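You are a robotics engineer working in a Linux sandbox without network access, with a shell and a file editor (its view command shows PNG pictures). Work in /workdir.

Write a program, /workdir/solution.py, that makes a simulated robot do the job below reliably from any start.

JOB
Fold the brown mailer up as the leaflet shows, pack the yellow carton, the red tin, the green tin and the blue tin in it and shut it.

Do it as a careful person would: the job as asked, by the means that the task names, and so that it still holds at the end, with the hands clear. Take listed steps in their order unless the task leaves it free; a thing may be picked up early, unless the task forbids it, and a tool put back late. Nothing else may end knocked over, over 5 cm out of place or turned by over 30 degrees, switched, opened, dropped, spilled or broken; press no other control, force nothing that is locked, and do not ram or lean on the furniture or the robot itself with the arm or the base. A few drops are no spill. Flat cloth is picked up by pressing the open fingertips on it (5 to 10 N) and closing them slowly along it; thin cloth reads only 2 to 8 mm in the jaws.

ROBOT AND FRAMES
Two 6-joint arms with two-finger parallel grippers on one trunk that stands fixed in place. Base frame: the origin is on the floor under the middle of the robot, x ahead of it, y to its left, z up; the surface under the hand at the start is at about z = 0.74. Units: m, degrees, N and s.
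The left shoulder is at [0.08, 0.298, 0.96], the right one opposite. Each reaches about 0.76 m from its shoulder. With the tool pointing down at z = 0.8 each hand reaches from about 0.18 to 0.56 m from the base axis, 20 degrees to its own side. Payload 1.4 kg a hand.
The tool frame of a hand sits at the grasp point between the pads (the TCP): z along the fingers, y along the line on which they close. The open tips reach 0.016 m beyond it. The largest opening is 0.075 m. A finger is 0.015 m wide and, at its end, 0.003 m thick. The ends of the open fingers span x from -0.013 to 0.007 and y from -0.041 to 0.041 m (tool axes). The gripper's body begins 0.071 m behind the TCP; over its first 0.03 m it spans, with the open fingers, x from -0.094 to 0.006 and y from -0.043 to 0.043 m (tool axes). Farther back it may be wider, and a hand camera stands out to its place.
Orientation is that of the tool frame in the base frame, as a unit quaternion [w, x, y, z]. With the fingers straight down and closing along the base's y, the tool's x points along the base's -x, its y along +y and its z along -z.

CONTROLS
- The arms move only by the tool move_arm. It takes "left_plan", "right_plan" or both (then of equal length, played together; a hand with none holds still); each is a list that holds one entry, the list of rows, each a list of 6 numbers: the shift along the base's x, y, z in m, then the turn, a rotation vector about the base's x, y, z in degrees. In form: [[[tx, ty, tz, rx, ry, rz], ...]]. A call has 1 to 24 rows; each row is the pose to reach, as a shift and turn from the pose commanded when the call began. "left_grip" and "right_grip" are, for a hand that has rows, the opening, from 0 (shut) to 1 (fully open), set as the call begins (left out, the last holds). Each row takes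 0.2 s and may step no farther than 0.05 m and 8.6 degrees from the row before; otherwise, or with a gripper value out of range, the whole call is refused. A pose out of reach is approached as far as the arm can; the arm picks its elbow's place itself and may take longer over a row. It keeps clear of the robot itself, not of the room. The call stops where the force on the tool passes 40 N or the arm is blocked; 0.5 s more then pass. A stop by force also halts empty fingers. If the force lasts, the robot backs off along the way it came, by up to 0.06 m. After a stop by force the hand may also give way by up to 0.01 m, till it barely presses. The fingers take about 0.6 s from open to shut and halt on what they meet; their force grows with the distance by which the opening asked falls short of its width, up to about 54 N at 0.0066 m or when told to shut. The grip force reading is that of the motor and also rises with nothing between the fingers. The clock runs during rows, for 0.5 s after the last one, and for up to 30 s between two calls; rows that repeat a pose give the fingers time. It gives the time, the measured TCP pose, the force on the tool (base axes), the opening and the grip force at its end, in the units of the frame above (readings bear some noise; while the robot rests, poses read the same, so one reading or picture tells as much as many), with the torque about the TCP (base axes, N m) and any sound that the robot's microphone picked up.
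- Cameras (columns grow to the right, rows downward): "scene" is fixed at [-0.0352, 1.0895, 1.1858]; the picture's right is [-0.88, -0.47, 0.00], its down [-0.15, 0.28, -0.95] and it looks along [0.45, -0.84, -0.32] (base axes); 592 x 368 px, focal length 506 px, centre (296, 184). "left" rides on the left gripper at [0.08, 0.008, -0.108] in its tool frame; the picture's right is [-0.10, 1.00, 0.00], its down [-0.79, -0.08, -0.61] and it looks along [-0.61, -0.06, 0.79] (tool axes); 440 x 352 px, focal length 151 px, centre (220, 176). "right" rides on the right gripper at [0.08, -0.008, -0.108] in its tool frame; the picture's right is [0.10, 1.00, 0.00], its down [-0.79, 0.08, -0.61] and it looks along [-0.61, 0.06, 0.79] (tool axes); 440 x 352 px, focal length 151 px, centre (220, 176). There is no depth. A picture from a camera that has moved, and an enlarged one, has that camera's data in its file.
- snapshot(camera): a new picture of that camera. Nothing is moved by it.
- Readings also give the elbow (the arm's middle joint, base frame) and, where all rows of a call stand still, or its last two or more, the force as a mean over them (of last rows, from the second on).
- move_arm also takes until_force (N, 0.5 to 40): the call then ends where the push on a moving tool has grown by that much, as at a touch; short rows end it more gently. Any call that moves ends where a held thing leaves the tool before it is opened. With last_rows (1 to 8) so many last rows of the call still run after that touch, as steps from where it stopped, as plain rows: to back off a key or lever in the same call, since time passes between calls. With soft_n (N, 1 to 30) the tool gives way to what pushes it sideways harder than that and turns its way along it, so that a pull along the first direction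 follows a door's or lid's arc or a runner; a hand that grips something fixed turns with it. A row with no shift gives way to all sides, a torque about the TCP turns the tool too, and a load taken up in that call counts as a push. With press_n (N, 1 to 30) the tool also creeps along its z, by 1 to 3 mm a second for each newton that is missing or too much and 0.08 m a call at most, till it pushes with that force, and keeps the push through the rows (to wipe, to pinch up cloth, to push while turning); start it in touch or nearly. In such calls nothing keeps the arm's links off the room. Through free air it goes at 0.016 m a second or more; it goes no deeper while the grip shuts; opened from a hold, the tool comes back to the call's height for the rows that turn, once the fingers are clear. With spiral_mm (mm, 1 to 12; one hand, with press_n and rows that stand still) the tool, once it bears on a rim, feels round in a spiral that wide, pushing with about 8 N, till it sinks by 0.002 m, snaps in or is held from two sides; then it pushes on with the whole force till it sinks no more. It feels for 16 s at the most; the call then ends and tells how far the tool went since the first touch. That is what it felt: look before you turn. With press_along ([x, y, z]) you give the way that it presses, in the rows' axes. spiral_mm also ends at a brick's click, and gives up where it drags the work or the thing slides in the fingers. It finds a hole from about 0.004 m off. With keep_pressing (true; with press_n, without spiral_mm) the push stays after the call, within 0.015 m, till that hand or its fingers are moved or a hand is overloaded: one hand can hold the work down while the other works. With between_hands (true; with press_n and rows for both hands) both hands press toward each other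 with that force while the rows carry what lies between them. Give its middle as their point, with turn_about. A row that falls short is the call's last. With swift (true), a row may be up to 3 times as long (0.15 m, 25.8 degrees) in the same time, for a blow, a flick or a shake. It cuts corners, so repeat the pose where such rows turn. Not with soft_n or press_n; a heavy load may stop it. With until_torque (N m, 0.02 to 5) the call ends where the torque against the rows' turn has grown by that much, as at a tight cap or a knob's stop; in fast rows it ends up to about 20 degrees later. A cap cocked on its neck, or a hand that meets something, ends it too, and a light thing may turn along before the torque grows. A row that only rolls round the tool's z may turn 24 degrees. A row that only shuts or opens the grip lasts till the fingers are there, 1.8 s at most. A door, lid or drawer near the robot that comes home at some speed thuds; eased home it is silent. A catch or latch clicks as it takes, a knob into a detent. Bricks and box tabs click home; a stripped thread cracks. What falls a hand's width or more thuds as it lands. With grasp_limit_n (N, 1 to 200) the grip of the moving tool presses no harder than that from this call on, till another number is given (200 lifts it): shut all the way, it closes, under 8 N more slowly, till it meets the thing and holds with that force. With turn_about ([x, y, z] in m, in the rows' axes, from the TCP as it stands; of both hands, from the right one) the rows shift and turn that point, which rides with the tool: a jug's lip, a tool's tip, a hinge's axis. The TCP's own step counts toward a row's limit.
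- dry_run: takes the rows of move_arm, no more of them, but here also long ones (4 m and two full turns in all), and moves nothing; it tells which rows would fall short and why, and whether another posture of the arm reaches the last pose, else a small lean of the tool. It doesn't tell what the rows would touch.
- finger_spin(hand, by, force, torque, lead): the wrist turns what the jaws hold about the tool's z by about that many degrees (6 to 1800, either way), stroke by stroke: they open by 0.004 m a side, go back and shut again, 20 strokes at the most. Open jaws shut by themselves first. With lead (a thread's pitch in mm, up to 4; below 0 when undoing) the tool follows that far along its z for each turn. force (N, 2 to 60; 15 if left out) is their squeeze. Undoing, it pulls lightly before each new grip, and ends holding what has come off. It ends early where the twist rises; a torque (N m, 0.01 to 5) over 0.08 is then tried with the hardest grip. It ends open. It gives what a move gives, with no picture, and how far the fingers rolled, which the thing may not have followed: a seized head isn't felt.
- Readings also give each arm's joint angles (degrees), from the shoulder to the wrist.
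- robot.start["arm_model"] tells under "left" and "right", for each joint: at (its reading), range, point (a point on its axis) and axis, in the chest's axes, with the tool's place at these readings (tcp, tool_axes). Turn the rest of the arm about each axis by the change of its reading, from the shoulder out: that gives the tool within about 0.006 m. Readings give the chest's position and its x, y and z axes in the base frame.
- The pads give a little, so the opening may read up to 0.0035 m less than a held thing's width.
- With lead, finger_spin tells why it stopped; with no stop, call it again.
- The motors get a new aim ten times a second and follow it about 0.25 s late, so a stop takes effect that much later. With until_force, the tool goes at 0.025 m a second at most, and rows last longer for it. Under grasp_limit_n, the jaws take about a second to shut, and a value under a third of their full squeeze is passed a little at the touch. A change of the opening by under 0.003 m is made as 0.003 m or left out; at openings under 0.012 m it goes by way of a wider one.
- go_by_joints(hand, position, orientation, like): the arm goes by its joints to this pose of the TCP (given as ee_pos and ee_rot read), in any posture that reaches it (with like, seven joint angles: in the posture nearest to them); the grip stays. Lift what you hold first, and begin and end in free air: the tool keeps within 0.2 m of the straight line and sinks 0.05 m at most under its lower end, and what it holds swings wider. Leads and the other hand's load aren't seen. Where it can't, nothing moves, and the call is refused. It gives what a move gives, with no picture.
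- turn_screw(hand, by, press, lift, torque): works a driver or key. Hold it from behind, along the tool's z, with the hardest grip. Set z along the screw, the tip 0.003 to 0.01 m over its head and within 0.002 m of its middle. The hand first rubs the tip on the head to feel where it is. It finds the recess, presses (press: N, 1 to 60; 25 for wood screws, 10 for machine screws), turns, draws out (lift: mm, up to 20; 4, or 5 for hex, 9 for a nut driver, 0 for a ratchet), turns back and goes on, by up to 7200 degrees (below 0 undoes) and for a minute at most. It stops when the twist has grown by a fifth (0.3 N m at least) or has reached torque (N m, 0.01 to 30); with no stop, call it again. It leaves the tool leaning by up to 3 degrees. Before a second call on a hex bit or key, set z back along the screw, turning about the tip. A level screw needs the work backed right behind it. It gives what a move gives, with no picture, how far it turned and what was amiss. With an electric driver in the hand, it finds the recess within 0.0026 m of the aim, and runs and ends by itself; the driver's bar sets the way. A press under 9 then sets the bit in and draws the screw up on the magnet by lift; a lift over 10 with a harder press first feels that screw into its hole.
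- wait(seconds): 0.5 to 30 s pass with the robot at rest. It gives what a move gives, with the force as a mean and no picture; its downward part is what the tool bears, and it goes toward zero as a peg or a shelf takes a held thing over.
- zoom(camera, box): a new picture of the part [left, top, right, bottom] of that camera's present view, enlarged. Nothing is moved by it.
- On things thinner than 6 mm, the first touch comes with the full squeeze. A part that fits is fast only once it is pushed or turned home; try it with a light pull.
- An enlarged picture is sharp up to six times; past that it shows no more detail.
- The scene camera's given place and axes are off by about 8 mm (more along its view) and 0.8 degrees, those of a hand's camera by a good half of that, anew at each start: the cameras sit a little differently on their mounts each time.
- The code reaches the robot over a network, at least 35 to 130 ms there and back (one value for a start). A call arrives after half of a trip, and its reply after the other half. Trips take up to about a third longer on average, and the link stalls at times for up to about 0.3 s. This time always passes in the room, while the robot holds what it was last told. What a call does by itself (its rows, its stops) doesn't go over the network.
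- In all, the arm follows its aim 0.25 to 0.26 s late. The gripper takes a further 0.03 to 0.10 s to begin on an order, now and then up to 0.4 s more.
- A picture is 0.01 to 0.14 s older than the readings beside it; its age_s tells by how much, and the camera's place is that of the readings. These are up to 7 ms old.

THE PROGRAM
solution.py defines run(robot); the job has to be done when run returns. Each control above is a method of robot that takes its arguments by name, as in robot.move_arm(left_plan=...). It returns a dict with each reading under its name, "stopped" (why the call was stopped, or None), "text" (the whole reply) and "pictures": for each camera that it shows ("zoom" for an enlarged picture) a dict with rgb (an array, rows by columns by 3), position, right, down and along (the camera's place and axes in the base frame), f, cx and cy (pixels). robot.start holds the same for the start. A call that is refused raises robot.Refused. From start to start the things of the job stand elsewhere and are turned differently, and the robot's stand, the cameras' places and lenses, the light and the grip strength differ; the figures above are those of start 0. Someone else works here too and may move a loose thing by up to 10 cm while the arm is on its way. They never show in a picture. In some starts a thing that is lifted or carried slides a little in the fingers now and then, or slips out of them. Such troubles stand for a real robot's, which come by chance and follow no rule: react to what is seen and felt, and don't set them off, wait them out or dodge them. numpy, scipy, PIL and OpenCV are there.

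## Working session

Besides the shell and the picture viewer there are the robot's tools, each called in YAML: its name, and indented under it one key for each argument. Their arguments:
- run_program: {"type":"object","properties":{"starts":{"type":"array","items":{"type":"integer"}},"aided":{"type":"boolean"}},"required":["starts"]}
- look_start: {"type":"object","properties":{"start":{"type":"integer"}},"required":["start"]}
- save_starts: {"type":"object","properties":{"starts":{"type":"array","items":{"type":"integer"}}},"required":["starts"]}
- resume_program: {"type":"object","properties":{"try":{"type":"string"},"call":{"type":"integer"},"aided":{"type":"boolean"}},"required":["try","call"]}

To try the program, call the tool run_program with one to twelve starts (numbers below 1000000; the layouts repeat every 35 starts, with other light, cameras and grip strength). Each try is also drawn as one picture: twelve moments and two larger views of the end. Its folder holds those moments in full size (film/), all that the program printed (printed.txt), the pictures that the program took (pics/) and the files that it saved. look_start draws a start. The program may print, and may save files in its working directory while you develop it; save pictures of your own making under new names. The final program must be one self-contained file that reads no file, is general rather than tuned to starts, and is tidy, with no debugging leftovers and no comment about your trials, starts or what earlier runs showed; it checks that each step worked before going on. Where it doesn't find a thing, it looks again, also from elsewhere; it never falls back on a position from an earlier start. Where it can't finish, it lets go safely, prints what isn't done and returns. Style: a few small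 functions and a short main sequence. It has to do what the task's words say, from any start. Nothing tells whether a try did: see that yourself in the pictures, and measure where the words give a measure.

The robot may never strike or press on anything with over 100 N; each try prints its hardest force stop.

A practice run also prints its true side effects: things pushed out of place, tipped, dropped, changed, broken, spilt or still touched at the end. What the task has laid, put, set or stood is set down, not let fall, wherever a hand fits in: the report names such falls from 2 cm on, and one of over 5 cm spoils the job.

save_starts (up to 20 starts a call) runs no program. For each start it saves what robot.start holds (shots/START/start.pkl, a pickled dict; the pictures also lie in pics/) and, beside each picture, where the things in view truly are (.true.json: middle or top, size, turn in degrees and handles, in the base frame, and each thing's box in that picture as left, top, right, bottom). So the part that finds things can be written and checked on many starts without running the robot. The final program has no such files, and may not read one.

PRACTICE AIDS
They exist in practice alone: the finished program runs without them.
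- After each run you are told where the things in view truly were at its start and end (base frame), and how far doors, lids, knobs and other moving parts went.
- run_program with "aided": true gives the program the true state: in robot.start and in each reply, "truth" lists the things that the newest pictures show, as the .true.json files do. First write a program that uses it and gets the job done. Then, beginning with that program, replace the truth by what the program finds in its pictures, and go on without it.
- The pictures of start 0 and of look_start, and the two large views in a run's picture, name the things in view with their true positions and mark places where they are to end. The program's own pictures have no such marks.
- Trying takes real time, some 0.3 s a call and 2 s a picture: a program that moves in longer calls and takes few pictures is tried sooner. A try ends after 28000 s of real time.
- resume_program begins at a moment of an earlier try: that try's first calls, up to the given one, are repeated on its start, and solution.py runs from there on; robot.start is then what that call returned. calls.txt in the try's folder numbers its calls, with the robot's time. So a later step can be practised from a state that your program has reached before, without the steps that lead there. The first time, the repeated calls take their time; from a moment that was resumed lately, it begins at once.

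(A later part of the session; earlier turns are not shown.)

```bash
cd /workdir; ls; wc -l src/*.py; cat dev/mk.sh; cat src/80_folding.py
```

```text
__pycache__
dev
pics
runs
shots
solution.py
src
src_old
start0
   185 src/10_geometry.py
   123 src/20_mailer.py
   269 src/30_vision.py
   131 src/40_arm.py
   225 src/50_cell.py
   146 src/60_calibrate.py
   269 src/70_strokes.py
   213 src/75_goods.py
   264 src/80_folding.py
    67 src/85_closing.py
   138 src/86_steps.py
   151 src/88_main.py
  2181 total
#!/bin/bash
cd /workdir; cat src/[1-8]*.py dev/harness.py dev/res.py $(for e in "$@"; do echo dev/$e.py; done) > solution.py; python3 -m py_compile solution.py


# ---------------------------------------------------------------- the strokes that fold the walls

def pry_ways(cell, arm, name, width, alongs, best):
    """Ways to pinch a flat panel between its edge and the card behind its crease, and to roll it up."""
    mailer, strokes = cell.mailer.folded({name: 0}), []
    out, axis = mailer.way(name, PANELS[name].out), mailer.way(name, PANELS[name].axis)
    for roll in (50, 42, 36, 30):
        rolls, ways = np.linspace(-1.5, roll, 5), []
        for along, lean, sign, cost in choices(alongs, near(0, 8, 5, 2), {1: 0, -1: 0}):
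            point = mailer.point(name, along, width - 0.069, CARD / 2)
            start = touch(rot(out, lean) @ axes(-Z, np.cross(sign * out, -Z)), point, Z, TIP - sign * 0.0355 * Y)
            if cell.borne(point + FULL_GAP * out):
                ways.append((cost + abs(best - roll) / 2, [turn_about(point, axis, a) @ start for a in rolls]))
        shapes = [mailer.folded({name: max(a, 0) * 1.1}) for a in rolls]
        strokes += rank(cell, arm, ways, shapes, FULL_GAP, list(PANELS), depth=0.02)
    return strokes


def pry_up(cell, stroke, force):
    """Give a flat panel a lasting bend, so that a finger fits under it."""
    approach(cell, stroke, Z)
    arm, roll = stroke.arm, offset(*stroke.tools[[0, -1]])[3:]
    out = unit(np.cross(Z, roll))
    inward = -np.sign(stroke.tools[0][:3, 1] @ out) * Y
    press_down(cell, arm, stroke.tools[0], force)
    start, arm.lead, arm.push_at = arm.tool, np.zeros(6), TIP + 0.02 * inward
    cell.follow(arm, [start], rest=1)
    cell.follow(arm, [start], grip=0.05, rest=5, grasp_limit_n=0.65 * force)
    start, gap, arm.push = arm.tool, arm.gap, -24 * Z
    pivot = apply(start, TIP + gap / 2 * inward)
    for share in (0.25, 0.5, 0.75, 1, 0.5):
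        R, arm.push_at = rot(roll, share * np.linalg.norm(roll)) @ start[:3, :3], TIP + arm.gap / 2 * inward
        cell.follow(arm, [pose(pivot + (gap - arm.gap) / 2 * out - R @ arm.push_at, R)], pace=0.006)
    arm.slacken()
    cell.follow(arm, [arm.aim, moved(arm.aim, 0.002 * Z)], grip=FULL_GAP, rest=2, grasp_limit_n=200)
    let_go(cell, arm, -0.04 * arm.tool[:3, 2])


def lay_on(shape, name, turn, along, out):
    """The pose in which the shut fingers touch a panel's outer face, with their tips as near as may be to this point."""
    normal = -shape.way(name, Z)
    tool = touch(shape.place[:3, :3] @ turn, shape.point(name, along, out, -CARD / 2), normal)
    balls = hand_balls(0)[:2 * len(FINGER)]
    local = apply(inv(shape.frames[name]) @ tool, balls[:, :3])
    return moved(tool, normal * (local[:, 2] + balls[:, 3])[PANELS[name].beyond(local) < 0.001].max(initial=0))


def skim(mailer, turn, u, v):
    """The pose with the fingertips just clear of the table at this place."""
    return touch(mailer.place[:3, :3] @ turn, apply(mailer.place, [u, v, 0.003]), Z)


def front_wall_ways(cell, arm):
    """Ways to slip the shut fingers under the front wall's edge, and to carry it up and over."""
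    mailer, rest = cell.mailer, cell.mailer.angles['front']
    bends = [rest, rest, *np.linspace(rest + 10, 130, 7), 143, 154]
    shapes = [mailer.folded({'front': bend}) for bend in bends]
    edge = apply(inv(mailer.place), mailer.point('front', 0, 0.0646))[0]
    ways = []
    for along, lean, turned, spin, cost in choices(near(arm.side * 0.045, 0.03, 1, 1), near(52, 6, 2, 2.5), near(0, 12, 3, 1.5),
                                                   {0: 0, 180: 0}):
        turns = [leaning(np.interp(bend, (60, 138), (lean, 35)), 180 + turned, spin) for bend in bends]
        path = [lay_on(shape, 'front', turn, along, 0.0646 - min(bend / 2000, 0.018)) for shape, turn, bend in zip(shapes, turns, bends)]
        entry = ([skim(mailer, turns[0], edge + u, along) for u in (-0.008, min(rest / 2500, 0.012))] if rest < 45
                 else [moved(path[0], mailer.way('front', -air * Z)) for air in (0.012, 0.004)])
        ways.append((cost, entry + path[2:]))
    return rank(cell, arm, ways, shapes, touched=['front'], depth=0.075, count=3)


def lid_lift_ways(cell, arm):
    """Ways to slip the shut fingers under a wing from the side, up to its root, and to lift the lid by it."""
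    mailer, side = cell.mailer, arm.side
    shapes = [mailer.folded({'back': bend, 'lid': 0.15 * bend}) for bend in (0, 0, 0, 15, 35, 60, 88)]
    ways = []
    for lean, turned, cost in choices(near(55, 5, 1, 2), near(0, 12, 2, 1.5)):
        turn = leaning(lean, side * (90 + turned), 90 - 90 * side)
        entry = [skim(mailer, turn, 0.195, side * v) for v in (0.156, 0.12, 0.088)]
        ways.append((cost, entry + [moved(entry[2], shape.point('lid', 0, 0.0664) - shapes[0].point('lid', 0, 0.0664))
                                    for shape in shapes[3:]]))
    return rank(cell, arm, ways, shapes, touched=['lid', 'back'], ignored=[arm.name + ' wing'], count=3)


def back_wall_ways(cell, arm):
    """Ways to bring the shut fingers behind the half-raised lid from the side, and to fold the back wall far over."""
    mailer, side, rest = cell.mailer, arm.side, cell.mailer.angles['back']
    bends = [rest, rest, *np.linspace(rest + 8, 154, 8)]
    shapes = [mailer.folded({'back': bend, 'lid': 4 if bend > rest else min(mailer.angles['lid'], 0)}) for bend in bends]
    ways = []
    for lean, toward, spin, cost in choices(near(52, 6, 1, 0), near(65, 15, 3, 0), near(0, 30, 6, 0)):
        path = [lay_on(shape, 'lid', leaning(np.interp(bend, (90, 154), (lean, 28)), side * toward, spin), side * 0.073, 0.018)
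                for shape, bend in zip(shapes, bends)]
        aside = [moved(path[0], mailer.way('lid', [0, side * v, -0.008])) for v in (0.05, 0)]
        ways.append((cost, aside + path[2:]))
    return rank(cell, arm, ways, shapes, touched=['lid', 'back', arm.name + ' wing'], count=3, depth=0.04)


def ear_ways(cell, arm, end, far):
    """Ways to push an ear round its crease with the shut fingertips, low down and from the side."""
    mailer, name, sign = cell.mailer, f'{arm.name} {end} ear', -1 if end == 'front' else 1
    rest = mailer.angles[name]
    bends = [rest - 11, rest, *np.linspace(rest + 20, far, int((far - rest) / 26) + 1)]
    shapes, steps = [mailer.folded({name: bend}) for bend in bends], []
    for shape, bend in zip(shapes, bends):
        best, ways = np.interp(bend, (0, 140), (58, 105)), []
        for lean, toward, spin, cost in choices(near(46, 8, 2, 0.7), near(best, 13, 2, 0.7), near(0, 20, 9, 0)):
            tool = lay_on(shape, name, leaning(lean, arm.side * (90 - sign * (90 - toward)), spin), -sign * 0.019, 0.04)
            air = -apply(inv(shape.frames[name]) @ tool, TIP)[2]
            ways.append((cost + (500 if bend < 50 else 150) * max(air - 0.008, 0), tool))
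        steps.append(ways)
    return chain(cell, arm, steps, shapes[1:2] + shapes[1:], touched=[name], depth=0.06)


def upright_ways(cell, arm):
    return EarPress().ways(cell, arm, [cell.mailer])


def draw_upright(cell, hold):
    EarPress().take(cell, hold)
    cell.robot.wait(seconds=20)
    EarPress().leave(cell, hold.arm)


def sweep(cell, stroke, free, back, most=0.5, way=None, lag=0.03, seconds=9):
    """Play a stroke whose first poses meet no load, stay at its end while the crease sets, and go some poses back."""
    approach(cell, stroke, way)
    arm, tools = stroke.arm, stroke.tools
    cell.follow(arm, tools[:free], pace=0.006)
    cell.shove(arm, [*tools[free:], tools[-1]], most, lag)
    cell.robot.wait(seconds=seconds)
    arm.slacken()
    cell.follow(arm, tools[::-1][1:back + 1])
    let_go(cell, arm, -0.06 * arm.tool[:3, 2])


def flap_ways(cell, arm, name, points, far, rest):
    """Ways to pinch a wing or the tuck at one of these points of the blank, to turn it to the far angles, and back to rest."""
    mailer = cell.mailer
    shapes = [mailer] + [mailer.folded({hinge: np.interp(step, (0, 4, 6), (mailer.angles[hinge], far[hinge], rest[hinge])) for hinge in far})
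                         for step in range(7)]
    ways = []
    for (u, v), slant, sign, cost in choices(points, near(45, 15, 4, 0.5), {1: 0, -1: 0}):
        z = rot(Z, slant * arm.side) @ -X
        R = axes(z, np.cross(sign * Z, z))
        grip = pose([u, v * arm.side, CARD / 2] - R @ TIP, R)
        ways.append((cost, [mailer.frames[name] @ grip @ pose(-0.037 * Z)] + [shape.frames[name] @ grip for shape in shapes[1:]]))
    return rank(cell, arm, ways, shapes, [0.03, 0.03] + [0.003] * 6, ignored=[name], count=4)


def turn_flap(cell, stroke):
    approach(cell, stroke)
    arm, tools = stroke.arm, stroke.tools
    cell.follow(arm, tools[1:2], rest=1)
    cell.follow(arm, tools[1:2], grip=0, rest=4, grasp_limit_n=40)
    cell.shove(arm, tools[2:6], 0.5)
    cell.robot.wait(seconds=8)
    cell.shove(arm, tools[6:], 0.5)
    let_go(cell, arm, -0.05 * arm.tool[:3, 2], 0.03)


# Raising a side, step by step: the angles of its outer, top and inner creases, how far from the inner crease the
# fingertips touch, the hand's lean, and its push (N). The fingers let it spring back once, to set on near the crease.
RAISE = [(5, 1, 30, 0.05, 54, 0), (20, 3, 34, 0.047, 54, 0), (45, 4, 32, 0.047, 50, 0), (72, 5, 30, 0.047, 44, 0),
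         (28, 2, 22, 0.009, 54, 0), (58, 4, 24, 0.009, 44, 0), (80, 5, 28, 0.009, 35, 0), (90, 8, 36, 0.009, 30, 4),
         (90, 25, 38, 0.009, 26, 10), (90, 50, 40, 0.009, 20, 14), (90, 75, 42, 0.009, 14, 14), (90, 90, 45, 0.009, 10, 12)]
# Rolling it over with the jaws astride: the same, but with the air at the outer fingertip in place of a push.
ROLL = [(68, 62, 28, 0.044, 36, 0.014), (80, 60, 27, 0.044, 36, 0.001), (90, 60, 27, 0.044, 30, 0), (90, 72, 34, 0.044, 25, 0),
        (90, 80, 42, 0.044, 21, 0), (90, 85, 52, 0.048, 16, 0), (90, 87, 63, 0.053, 10, 0), (90, 87, 74, 0.058, 2, 0),
        (90, 90, 90, 0.058, 0, 0)]


def side_angles(side, outer, top, inner):
    return {side + ' outer': outer, side + ' top': top, side + ' inner': inner}


def side_shape(mailer, side, outer, top, inner):
    ears = {f'{side} {end} ear': max(mailer.angles[f'{side} {end} ear'], outer) for end in ('front', 'back')}
    return mailer.folded(side_angles(side, outer, top, inner) | ears | {'back': 90})


def rank_side(cell, arm, ways, shapes, gaps=0):
    return rank(cell, arm, ways, shapes, gaps, [arm.name + ' inner'], depth=0.075, count=3,
                ignored=[f'{arm.name} {part}' for part in ('outer', 'top', 'front ear', 'back ear')])


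def side_raise_ways(cell, arm):
    """Ways to slip the shut fingers under an inner wall, to raise the side, and to bend its narrow top over the ears."""
    mailer, name = cell.mailer, arm.name + ' inner'
    shapes = [side_shape(mailer, arm.name, *step[:3]) for step in RAISE]
    edge, ways = max(abs(apply(inv(mailer.place), mailer.point(name, 0, 0.0633))[1]), 0.23), []
    for along, pitch, cost in side_choices():
        turns = [side_turn(arm, step[4], pitch * (1 - step[4] / 54)) for step in RAISE]
        ways.append((cost, [skim(mailer, turns[0], along, arm.side * (edge + v)) for v in (0.008, -0.012)]
                     + [lay_on(shape, name, turn, along, step[3]) for shape, turn, step in zip(shapes, turns, RAISE)]))
    return rank_side(cell, arm, ways, [mailer, mailer.folded({'back': 90})] + shapes)


def raise_side(cell, stroke):
    approach(cell, stroke, Z)
    arm, tools = stroke.arm, stroke.tools
    cell.follow(arm, tools[[0, 0, 1]], pace=0.006)
    for tool, shape, (*_, force) in zip(tools[2:], stroke.shapes[2:], RAISE):
        arm.push = force * shape.way(arm.name + ' inner', Z)
        cell.shove(arm, [tool], 0.6, rest=1)
    cell.robot.wait(seconds=5)
    arm.slacken()
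    out = cell.mailer.way('base', arm.side * Y)
    cell.follow(arm, [moved(arm.aim, rise * Z + way * out) for rise, way in ((0, 0), (0.012, 0.01), (0.02, 0.04), (0.04, 0.06))])


def side_roll_ways(cell, arm):
    """Ways to roll a raised side's inner wall down with one finger while the other bears on the outer wall, and to squeeze."""
    mailer, inner, outer = cell.mailer, arm.name + ' inner', arm.name + ' outer'
    first = np.minimum([mailer.angles[name] for name in side_angles(arm.name, 0, 0, 0)], ROLL[0][:3])
    shapes = [side_shape(mailer, arm.name, *step[:3]) for step in [first, *ROLL]]
    ways = []
    for along, pitch, cost in side_choices():
        path, gaps = [], []
        for shape, (*_, radius, lean, air) in zip(shapes, [(0.044, 38, 0.05), *ROLL]):
            R = mailer.place[:3, :3] @ side_turn(arm, lean, pitch)
            point, outward = shape.point(inner, along, radius, -CARD / 2), -shape.way(outer, Z)
            gap = (shape.point(outer, 0, 0, -CARD / 2 - air) - point) @ outward / abs(R[:, 1] @ outward)
            gaps.append(min(gap, FULL_GAP))
            path.append(pose(point - R @ (TIP - arm.side * gaps[-1] / 2 * Y), R))
        ways.append((cost, [moved(path[0], -0.008 * mailer.way(inner, Z))] + path[1:]))
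    return rank_side(cell, arm, ways, shapes, gaps)


def squeeze_side(cell, stroke):
    """Squeeze a rolled side flat, rocking so that the tabs ride over the floor, and wipe them down into their slots."""
    arm, tool = stroke.arm, stroke.tools[-1]
    foot = apply(tool, TIP + arm.side * stroke.gaps[-1] / 2 * Y)
    for lean in (0, 9, -2, 8, -2, 7, -2, 6):
        if arm.gap > 0.0115:
            R = tool[:3, :3] @ rot(X, arm.side * lean)
            cell.follow(arm, [pose(foot - R @ (TIP + arm.side * (arm.gap / 2 - 0.002) * Y), R)], pace=0.004, grip=0, rest=3, grasp_limit_n=28)
    cell.follow(arm, [tool], grip=0, rest=5, grasp_limit_n=40)
    if not 0.006 < arm.gap < 0.0105:
        return False
    cell.follow(arm, [tool], grip=arm.gap + 0.0005, rest=4, grasp_limit_n=200)
    arm.push = -10 * Z
    cell.follow(arm, [moved(tool, -0.004 * Z)], pace=0.002, rest=2)
    return True


def roll_side(cell, stroke):
    """Roll the side over and squeeze it, and then press on its ridge to send the tabs home."""
    approach(cell, stroke)
    arm, steps = stroke.arm, list(zip(stroke.tools, stroke.gaps))
    for tool, gap in steps[1:-1]:
        cell.shove(arm, [tool], 0.4, grip=gap, grasp_limit_n=15)
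    if not squeeze_side(cell, stroke):
        for tool, gap in steps[-2:1:-1]:
            cell.follow(arm, [tool], grip=gap, grasp_limit_n=200)
        raise Failed('the side does not lie flat')
    let_go(cell, arm, 0.08 * Z, 0.03)
    along = apply(inv(stroke.place) @ stroke.tools[-1], TIP)[0]
    for across in (0.098, 0.095):
        ridge = touch(stroke.tools[-1][:3, :3], apply(stroke.place, [along, arm.side * across, 0.068]), Z)
        cell.follow(arm, [moved(ridge, 0.015 * Z)], grip=0, rest=4)
        cell.settle(arm)
        press_down(cell, arm, ridge, 24)
        let_go(cell, arm, 0.02 * Z)
```

```bash
cd /workdir; cat src/85_closing.py src/86_steps.py src/88_main.py
```

```text
# ---------------------------------------------------------------- shutting

def astride(R, point, toward, gap):
    """The pose with the tip of one pad at a point, and the other pad a gap away on this side of it."""
    return pose(point - R @ (TIP - np.sign(R[:, 1] @ toward) * gap / 2 * Y), R)


def wing_ways(cell, arm, bend=154, radius=0.037):
    """Ways to push a wing round with one finger, and to squeeze it toward the lid, which the other finger backs."""
    mailer, name = cell.mailer, arm.name + ' wing'
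    rest, back = mailer.angles[name], -mailer.way('lid', Z)
    bends = np.r_[rest - 14, np.linspace(rest, 90, 4), 110, 128, 144, bend]
    shapes = [mailer.folded({name: max(a, rest)}) for a in bends]
    points = [mailer.folded({name: a}).point(name, -0.02, radius, -CARD / 2 - 0.003 * (a < 70)) for a in bends]
    gaps = [0.05 if a <= 90 else (mailer.point('lid', 0, 0, -CARD / 2) - point) @ back + max(130 - a, 0) / 4000 for a, point in zip(bends, points)]
    ways = []
    for lean, toward, spin, cost in choices(near(65, 10, 2, 0.7), near(90, 8, 2, 1.5), {90: 0, -90: 0}):
        R = mailer.place[:3, :3] @ leaning(lean, arm.side * toward, spin)
        ways.append((cost, [astride(R, point, back, gap) for point, gap in zip(points, gaps)]))
    return rank(cell, arm, ways, shapes, gaps, [name, 'lid'], count=3, depth=0.075)


def fold_wing(cell, stroke):
    approach(cell, stroke)
    arm, steps = stroke.arm, list(zip(stroke.tools, stroke.gaps))
    for tool, gap in steps[1:] + steps[-1:]:
        cell.shove(arm, [tool], 0.6, grip=gap, pace=0.005, rest=1)
    cell.robot.wait(seconds=8)
    for tool, gap in steps[-2:-6:-1]:
        cell.follow(arm, [tool], grip=gap)
    let_go(cell, arm, -0.04 * arm.tool[:3, 2])


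def shut_ways(cell, arm):
    """Ways to take lid and tuck between the jaws, to squeeze the tuck in, and to bring the lid down with the rear finger."""
    mailer, crease = cell.mailer, cell.mailer.way('lid', Y)
    lid, tuck = mailer.angles['lid'], mailer.angles['tuck']
    steps = [(lid, tuck), (lid, tuck), (max(lid, 18), tuck + 8), (max(lid, 20), 90), (max(lid, 20), 108), (max(lid, 40), 108),
             (60, 108), (71, 106), (73, 100), (77, 97), (84, 93), (89, 90)]
    shapes = [mailer.folded({'lid': a, 'tuck': b}) for a, b in steps]
    on_tuck, on_lid = (np.array([shape.point(name, 0, out, -CARD / 2) for shape in shapes]) for name, out in (('tuck', 0.04), ('lid', 0.085)))
    chords = on_lid - on_tuck
    chords[:2] = chords[2] + 0.004 * unit(chords[2])
    chords[8:] = [gap * mailer.way('base', [cosd(slope), 0, sind(slope)]) for gap, slope in ((0.05, 16), (0.052, 0), (0.056, -6), (0.056, -8))]
    on_tuck[8:] = on_lid[8:] - chords[8:]
    gaps, ways = np.linalg.norm(chords, axis=1), []
    for along, lean, spin, cost in choices(near(0, 0.02, 2, 1), near(0, 12, 3, 1), {1: 0, -1: 0}):
        path = []
        for point, across, gap in zip(on_tuck, unit(chords), gaps):
            z = rot(across, lean) @ np.cross(crease, across)
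            path.append(astride(axes(z, np.cross(spin * across, z)), point + along * crease, across, gap))
        ways.append((cost, [path[0] @ pose(-0.02 * Z)] + path[1:]))
    return rank(cell, arm, ways, shapes, gaps, ['lid', 'tuck', 'front'], count=3, depth=0.02)


def shut_lid(cell, stroke):
    approach(cell, stroke)
    arm, tools = stroke.arm, stroke.tools
    for tool, gap in zip(tools[1:], stroke.gaps[1:]):
        cell.shove(arm, [tool], 0.6, grip=gap, pace=0.005, rest=1)
    rear = np.sign(tools[-1][:3, 1] @ cell.mailer.way('base', X)) * Y
    arm.lead, arm.push, arm.push_at = arm.lead / 2, -10 * Z, TIP + arm.gap / 2 * rear
    cell.follow(arm, tools[-1:], rest=2)
    cell.robot.wait(seconds=15)
    let_go(cell, arm, 0.06 * Z)


# ---------------------------------------------------------------- the steps of the leaflet

class Fold:
    """One step: the hands and strokes that can do it, the other hand's hold, and the crease angles that it leaves.

    It has worked where the first of these creases stands within the span. A step that serves another is due whenever that one is.
    """

    def __init__(self, what, hands, ways, play, hold, leaves, span, serves=None):
        self.what, self.hands, self.ways, self.play, self.hold = what, hands, ways, play, hold
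        self.leaves, self.span, self.serves = leaves, span, serves

    def angle(self, mailer):
        return mailer.angles[next(iter(self.leaves))]

    def stands(self, cell):
        return self.span[0] <= self.angle(cell.mailer) <= self.span[1]

    def due(self, cell):
        return self.serves.due(cell) if self.serves else not self.stands(cell)

    def plan(self, cell):
        """The best stroke with its hold, and their score; None where there is no way."""
        strokes, plans = [stroke for name in self.hands for stroke in self.ways(cell, cell.arms[name])], []
        for stroke in sorted(strokes, key=lambda stroke: -stroke.score):
            if self.hold is None:
                return stroke.score, stroke, None
            if not plans or stroke.score + 6 > max(plan[0] for plan in plans):
                plans += [(stroke.score + hold.score, stroke, hold)
                          for hold in self.hold.ways(cell, cell.other(stroke.arm), stroke.shapes, stroke.balls())]
        return max(plans, key=lambda plan: plan[0], default=None)

    def do(self, cell, stroke, hold):
        """Play the stroke, clear the hands away, and look at what came of it. Tells whether it has worked."""
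        busy, played = (hold or stroke).arm, False
        cell.park(cell.other(busy))
        try:
            if hold:
                self.hold.take(cell, hold)
                busy = stroke.arm
            self.play(cell, stroke)
            played = True
        except Failed:
            withdraw(cell, busy)
        if hold and busy is stroke.arm:
            self.hold.leave(cell, hold.arm)
        was, leaves = cell.mailer.angles, {name: a for name, a in self.leaves.items() if name not in cell.locked}
        spans = {name: (was[name] - 12, was[name] + 40) for name in HINGES if name in cell.loose and 'wing' in name}
        spans |= {name: (min(a, was[name]) - 12, max(a, was[name]) + 12) for name, a in leaves.items()}
        cell.mailer = cell.mailer.folded(leaves if played else {})
        cell.inspect(spans)
        return played and self.stands(cell)


class Pry(Fold):
    """A step that only has to get a panel's edge off the table, by whichever crease."""

    def __init__(self, name, width, alongs, roll, force, rest):
        super().__init__('pry up the ' + name, SIDE, partial(pry_ways, name=name, width=width, alongs=alongs, best=roll),
                         partial(pry_up, force=force), None, {name: rest}, (10, 360))

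    def angle(self, mailer):
        return sum(mailer.angles[name] for name in lineage(*self.leaves))


class Raise(Fold):
    """A step that has to leave a side half up, and its upper part bent over."""

    def __init__(self, side):
        super().__init__(f'raise the {side} side', [side], side_raise_ways, raise_side,
                         Press((0, -0.02, 0.02), SIDE[side] * np.array([-0.03, -0.06, 0])), side_angles(side, 50, 50, 24), (35, 100))

    def angle(self, mailer):
        outer, top, inner = (mailer.angles[name] for name in self.leaves)
        return min(outer, top + inner - 10)


class Latch(Fold):
    """A step that rolls a side over till its tabs are heard to click, which fixes its ears and the end walls too."""

    def __init__(self, side, hold):
        leaves = dict.fromkeys([side + part for part in (' outer', ' top', ' inner', ' front ear', ' back ear')] + ['front', 'back'], 90)
        super().__init__(f'roll over the {side} side', [side], side_roll_ways, roll_side, hold, leaves, (80, 100))

    def due(self, cell):
        return not cell.locked.issuperset(self.leaves)

    def do(self, cell, stroke, hold):
        if not super().do(cell, stroke, hold) or cell.clicks < 2:
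            return False
        cell.mailer, cell.clicks = cell.mailer.folded(self.leaves), 0
        cell.locked |= set(self.leaves)
        cell.loose -= cell.locked
        return True


def ear(side, end, far=155, serves=None):
    """An ear has to stand square: farther out it would jam the side wall as that comes up."""
    return Fold(f'turn in the {side} {end} ear', [side], partial(ear_ways, end=end, far=far), partial(sweep, free=2, back=4, lag=0.01),
                Press((0, -0.02, 0.02), SIDE[side] * np.array([0, -0.03, -0.06])), {f'{side} {end} ear': 90, end: 84}, (62, 120), serves)


def straight_wing(side):
    name = side + ' wing'
    return Fold(f'straighten the {name}', [side], partial(flap_ways, name=name, points={(0.205, 0.127): 0}, far={name: -24}, rest={name: -2}),
                turn_flap, Press((0, -0.02, 0.02), SIDE[side] * np.array([-0.06, -0.03, -0.15])), {name: -2}, (-20, 10))


def wing(side):
    return Fold(f'fold the {side} wing', [side], wing_ways, fold_wing, Pinch(), {side + ' wing': 93}, (84, 112))


END_WALLS = [
    Pry('right wing', 0.0568, near(0.017, 0.012, 1, 2), 42, 23, 17),
    Pry('front', 0.0646, {-0.05: 0, 0.05: 0, -0.075: 2, 0.075: 2}, 50, 27, 26),
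    Fold('fold up the front wall', SIDE, front_wall_ways, partial(sweep, free=2, back=5, most=1.3, way=Z, seconds=25),
         Press((0.04, 0.055), (0, -0.04, 0.04)), {'front': 87, 'left front ear': -20, 'right front ear': -20}, (77, 105)),
    Fold('lift the lid', ['right'], lid_lift_ways, partial(sweep, free=3, back=2, way=Z),
         Press((0, -0.015), (0.03, 0.06, 0)), {'back': 50, 'lid': 4, 'right wing': 25}, (36, 105)),
    Fold('fold up the back wall', ['right'], back_wall_ways, partial(sweep, free=2, back=5, most=1.3, seconds=25),
         Press((0, 0.02, -0.02), (0.19, 0.205)), {'back': 88, 'right wing': 20, 'left wing': 0, 'left back ear': -17, 'right back ear': -17}, (77, 105)),
    straight_wing('right')]
RAISING = {side: Raise(side) for side in SIDE}
SIDE_WALLS = [
    *[Pry(side + ' inner', 0.0643, {0: 0, -0.008: 1}, 42, 24, 18) for side in SIDE],
    *[ear(side, end) for side in SIDE for end in ('back', 'front')], *map(straight_wing, SIDE),
    Fold('draw the end walls upright', ['right'], upright_ways, draw_upright, None, {'front': 88, 'back': 88}, (80, 105), RAISING['left']),
    RAISING['left'], Latch('left', RAISING['left'].hold),
    *[ear('right', end, 148, RAISING['right']) for end in ('back', 'front')],
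    RAISING['right'], Latch('right', Pinch())]
FLAPS = [
    wing('left'), wing('right'),
    Fold('fold the tuck', SIDE, partial(flap_ways, name='tuck', points={(0.278, 0.06): 0, (0.278, 0.04): 1, (0.278, 0.02): 2},
                                        far={'tuck': 105, 'lid': -40}, rest={'tuck': 62, 'lid': 8}), turn_flap,
         Pinch(), {'tuck': 62, 'lid': -3}, (48, 95))]
LID = [Fold('shut the lid', SIDE, shut_ways, shut_lid, None, {'lid': 90, 'tuck': 90}, (84, 100))]


# ---------------------------------------------------------------- the job

def places(xs, ys, yaws):
    """Places for the mailer, the best first; the arguments are families of values with costs."""
    return [on_table(x, y, yaw) for x, y, yaw, _ in sorted(choices(xs, ys, yaws), key=lambda mix: mix[-1])]


def next_stop(cell, goal):
    """Where the mailer can slide to on its way to the goal: the goal itself, a place short of the leaflet, or None."""
    def free(start, end):
        room = [cell.room_at(shape.rim()).min() for shape in cell.mailer.at(start).slid(end, 9)]
        return min(room) > min(room[0] - 0.004, 0.012) and room[-1] > 0.012 and cell.borne(end[:3, 3], 0.07)

    here, way = cell.mailer.place, offset(cell.mailer.place, goal)
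    shares = sorted(itertools.product((1, 0.6, 0.3, 0), (1, 1.4), (1, 0.5, 0)), key=lambda share: np.abs(np.subtract(share, 1)).sum())
    stops = (shifted(here, way * [x, y, 0, 0, 0, yaw]) for x, y, yaw in shares)
    return next((stop for stop in stops if free(stop, goal) and free(here, stop)), None) if free(goal, goal) else None


def rehearse(cell, folds, place):
    """How many of these folds could be done in turn with the mailer at this place and the goods out of the way."""
    stage = copy.copy(cell)
    stage.mailer, stage.items, stage.variety = cell.mailer.at(place), {}, 0
    for count, fold in enumerate(folds):
        if fold.due(stage):
            if fold.plan(stage) is None:
                return count
            stage.mailer = stage.mailer.folded(fold.leaves)
    return len(folds)


def choose_place(cell, folds, candidates):
    """The number of the first place at which all of these folds can be done, or else the most of them."""
    counts = {}
    for number, place in enumerate(candidates):
        if next_stop(cell, place) is not None:
            counts[number] = rehearse(cell, folds, place)
            if counts[number] == len(folds) or len(counts) > 8 and any(counts.values()):
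                break
    if not any(counts.values()):
        raise Failed(f'there is no room to {folds[0].what}')
    return max(counts, key=counts.get)


def bring(cell, goal):
    """Slide the mailer to a place, with the goods out of its way."""
    for _ in range(6):
        stop = next_stop(cell, goal)
        if stop is not None and clear_away(cell, cell.mailer.slid(stop, 7) + [cell.mailer.at(goal)]):
            cell.inspect()
        if stop is None or within(cell.mailer.place, goal, 0.012, 3):
            return
        ways, play = (pull_ways, pull) if cell.mailer.angles['left outer'] > 80 else (drag_ways, drag)
        paths = (cell.mailer.slid(blend(cell.mailer.place, stop, share), 7) for share in (1, 0.6, 0.3))
        strokes = next(filter(None, (ways(cell, shapes) for shapes in paths)), None)
        if strokes is None:
            return
        try:
            play(cell, strokes)
            cell.mailer = strokes[0].shapes[-1]
        except Failed:
            back_off(cell)
        cell.inspect()


def attempt(cell, fold, place, plan):
    """Try a fold once, by this plan or else after bringing the mailer to this place. Tells whether it has worked."""
    try:
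        if not plan:
            bring(cell, place)
            plan = fold.plan(cell)
        return bool(plan) and fold.do(cell, *plan[1:])
    except Failed:
        back_off(cell)
        cell.inspect()
        return False


def work(cell, folds, candidates):
    """Do these folds in turn, moving the mailer where it leaves no room; after a failure, go over them anew in other ways."""
    number, place, failures, untried = 0, None, [0] * len(folds), [list(candidates) for _ in folds]
    while number < len(folds):
        fold, cell.variety = folds[number], min(3 * failures[number], 9)
        if fold.due(cell):
            stay = place is not None and within(cell.mailer.place, place, 0.03, 10) and failures[number] not in (4, 6)
            plan = stay and fold.plan(cell)
            if not plan:
                place = untried[number].pop(choose_place(cell, folds[number:], untried[number]))
            if not attempt(cell, fold, place, plan):
                failures[number] += 1
                if failures[number] > 7:
                    raise Failed(f'the hands did not manage to {fold.what}')
                number = -1
        number += 1
    cell.variety = 0


def find_things(cell):
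    calibrate(cell)
    locate(cell, GOODS)
    cell.inspect()


def fold_walls(cell):
    work(cell, END_WALLS, places({0.39: 0, 0.41: 1, 0.37: 1, 0.355: 3}, {-0.1: 0, -0.06: 0.6, -0.14: 0.5, -0.18: 2}, {-42: 0, -50: 0.7, -36: 1.2}))
    work(cell, SIDE_WALLS, places({0.39: 0, 0.405: 1.5, 0.375: 1.4, 0.35: 3}, near(-0.07, 0.04, 3, 0.5), {1: 0, 8: 1.5, -7: 2, 16: 4}))


def pack(cell):
    missing = list(GOODS)
    for _ in range(3):
        for name in missing:
            move_item(cell, name, spots_inside(cell, name), partial(inside, cell.mailer))
        missing = not_packed(cell)
        if not missing:
            cell.items = {}
            return cell.inspect()
        locate(cell, missing)
    raise Failed(f'the {missing[0]} does not stay in the box')


def shut(cell):
    work(cell, FLAPS, [cell.mailer.place] + places(near(0.36, 0.02, 2, 1), near(-0.07, 0.04, 2, 0.5), near(0, 12, 1, 1.5)))
    work(cell, LID, places(near(0.36, 0.02, 2, 1), {-0.03: 0, -0.07: 0.5, -0.11: 2}, {-40: 0, -50: 0.7, -30: 1.2}))


def let_be(cell):
    """Let go of everything, and bring the hands clear as far as may be."""
    try:
        back_off(cell)
        for arm in cell.arms.values():
            cell.park(arm)
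    except Failed:
        print('The hands could not be brought clear.')


JOB = {'finding the things': find_things, 'folding the mailer': fold_walls, 'packing it': pack, 'shutting it': shut}


def run(robot):
    cell, left = Cell(robot), list(JOB)
    try:
        for step in JOB.values():
            step(cell)
            left.pop(0)
    except (Failed, robot.Refused) as why:
        print(f'Stopped, as {why}. Not done: {", ".join(left)}.')
        if cell.mailer is not None:
            let_be(cell)
```

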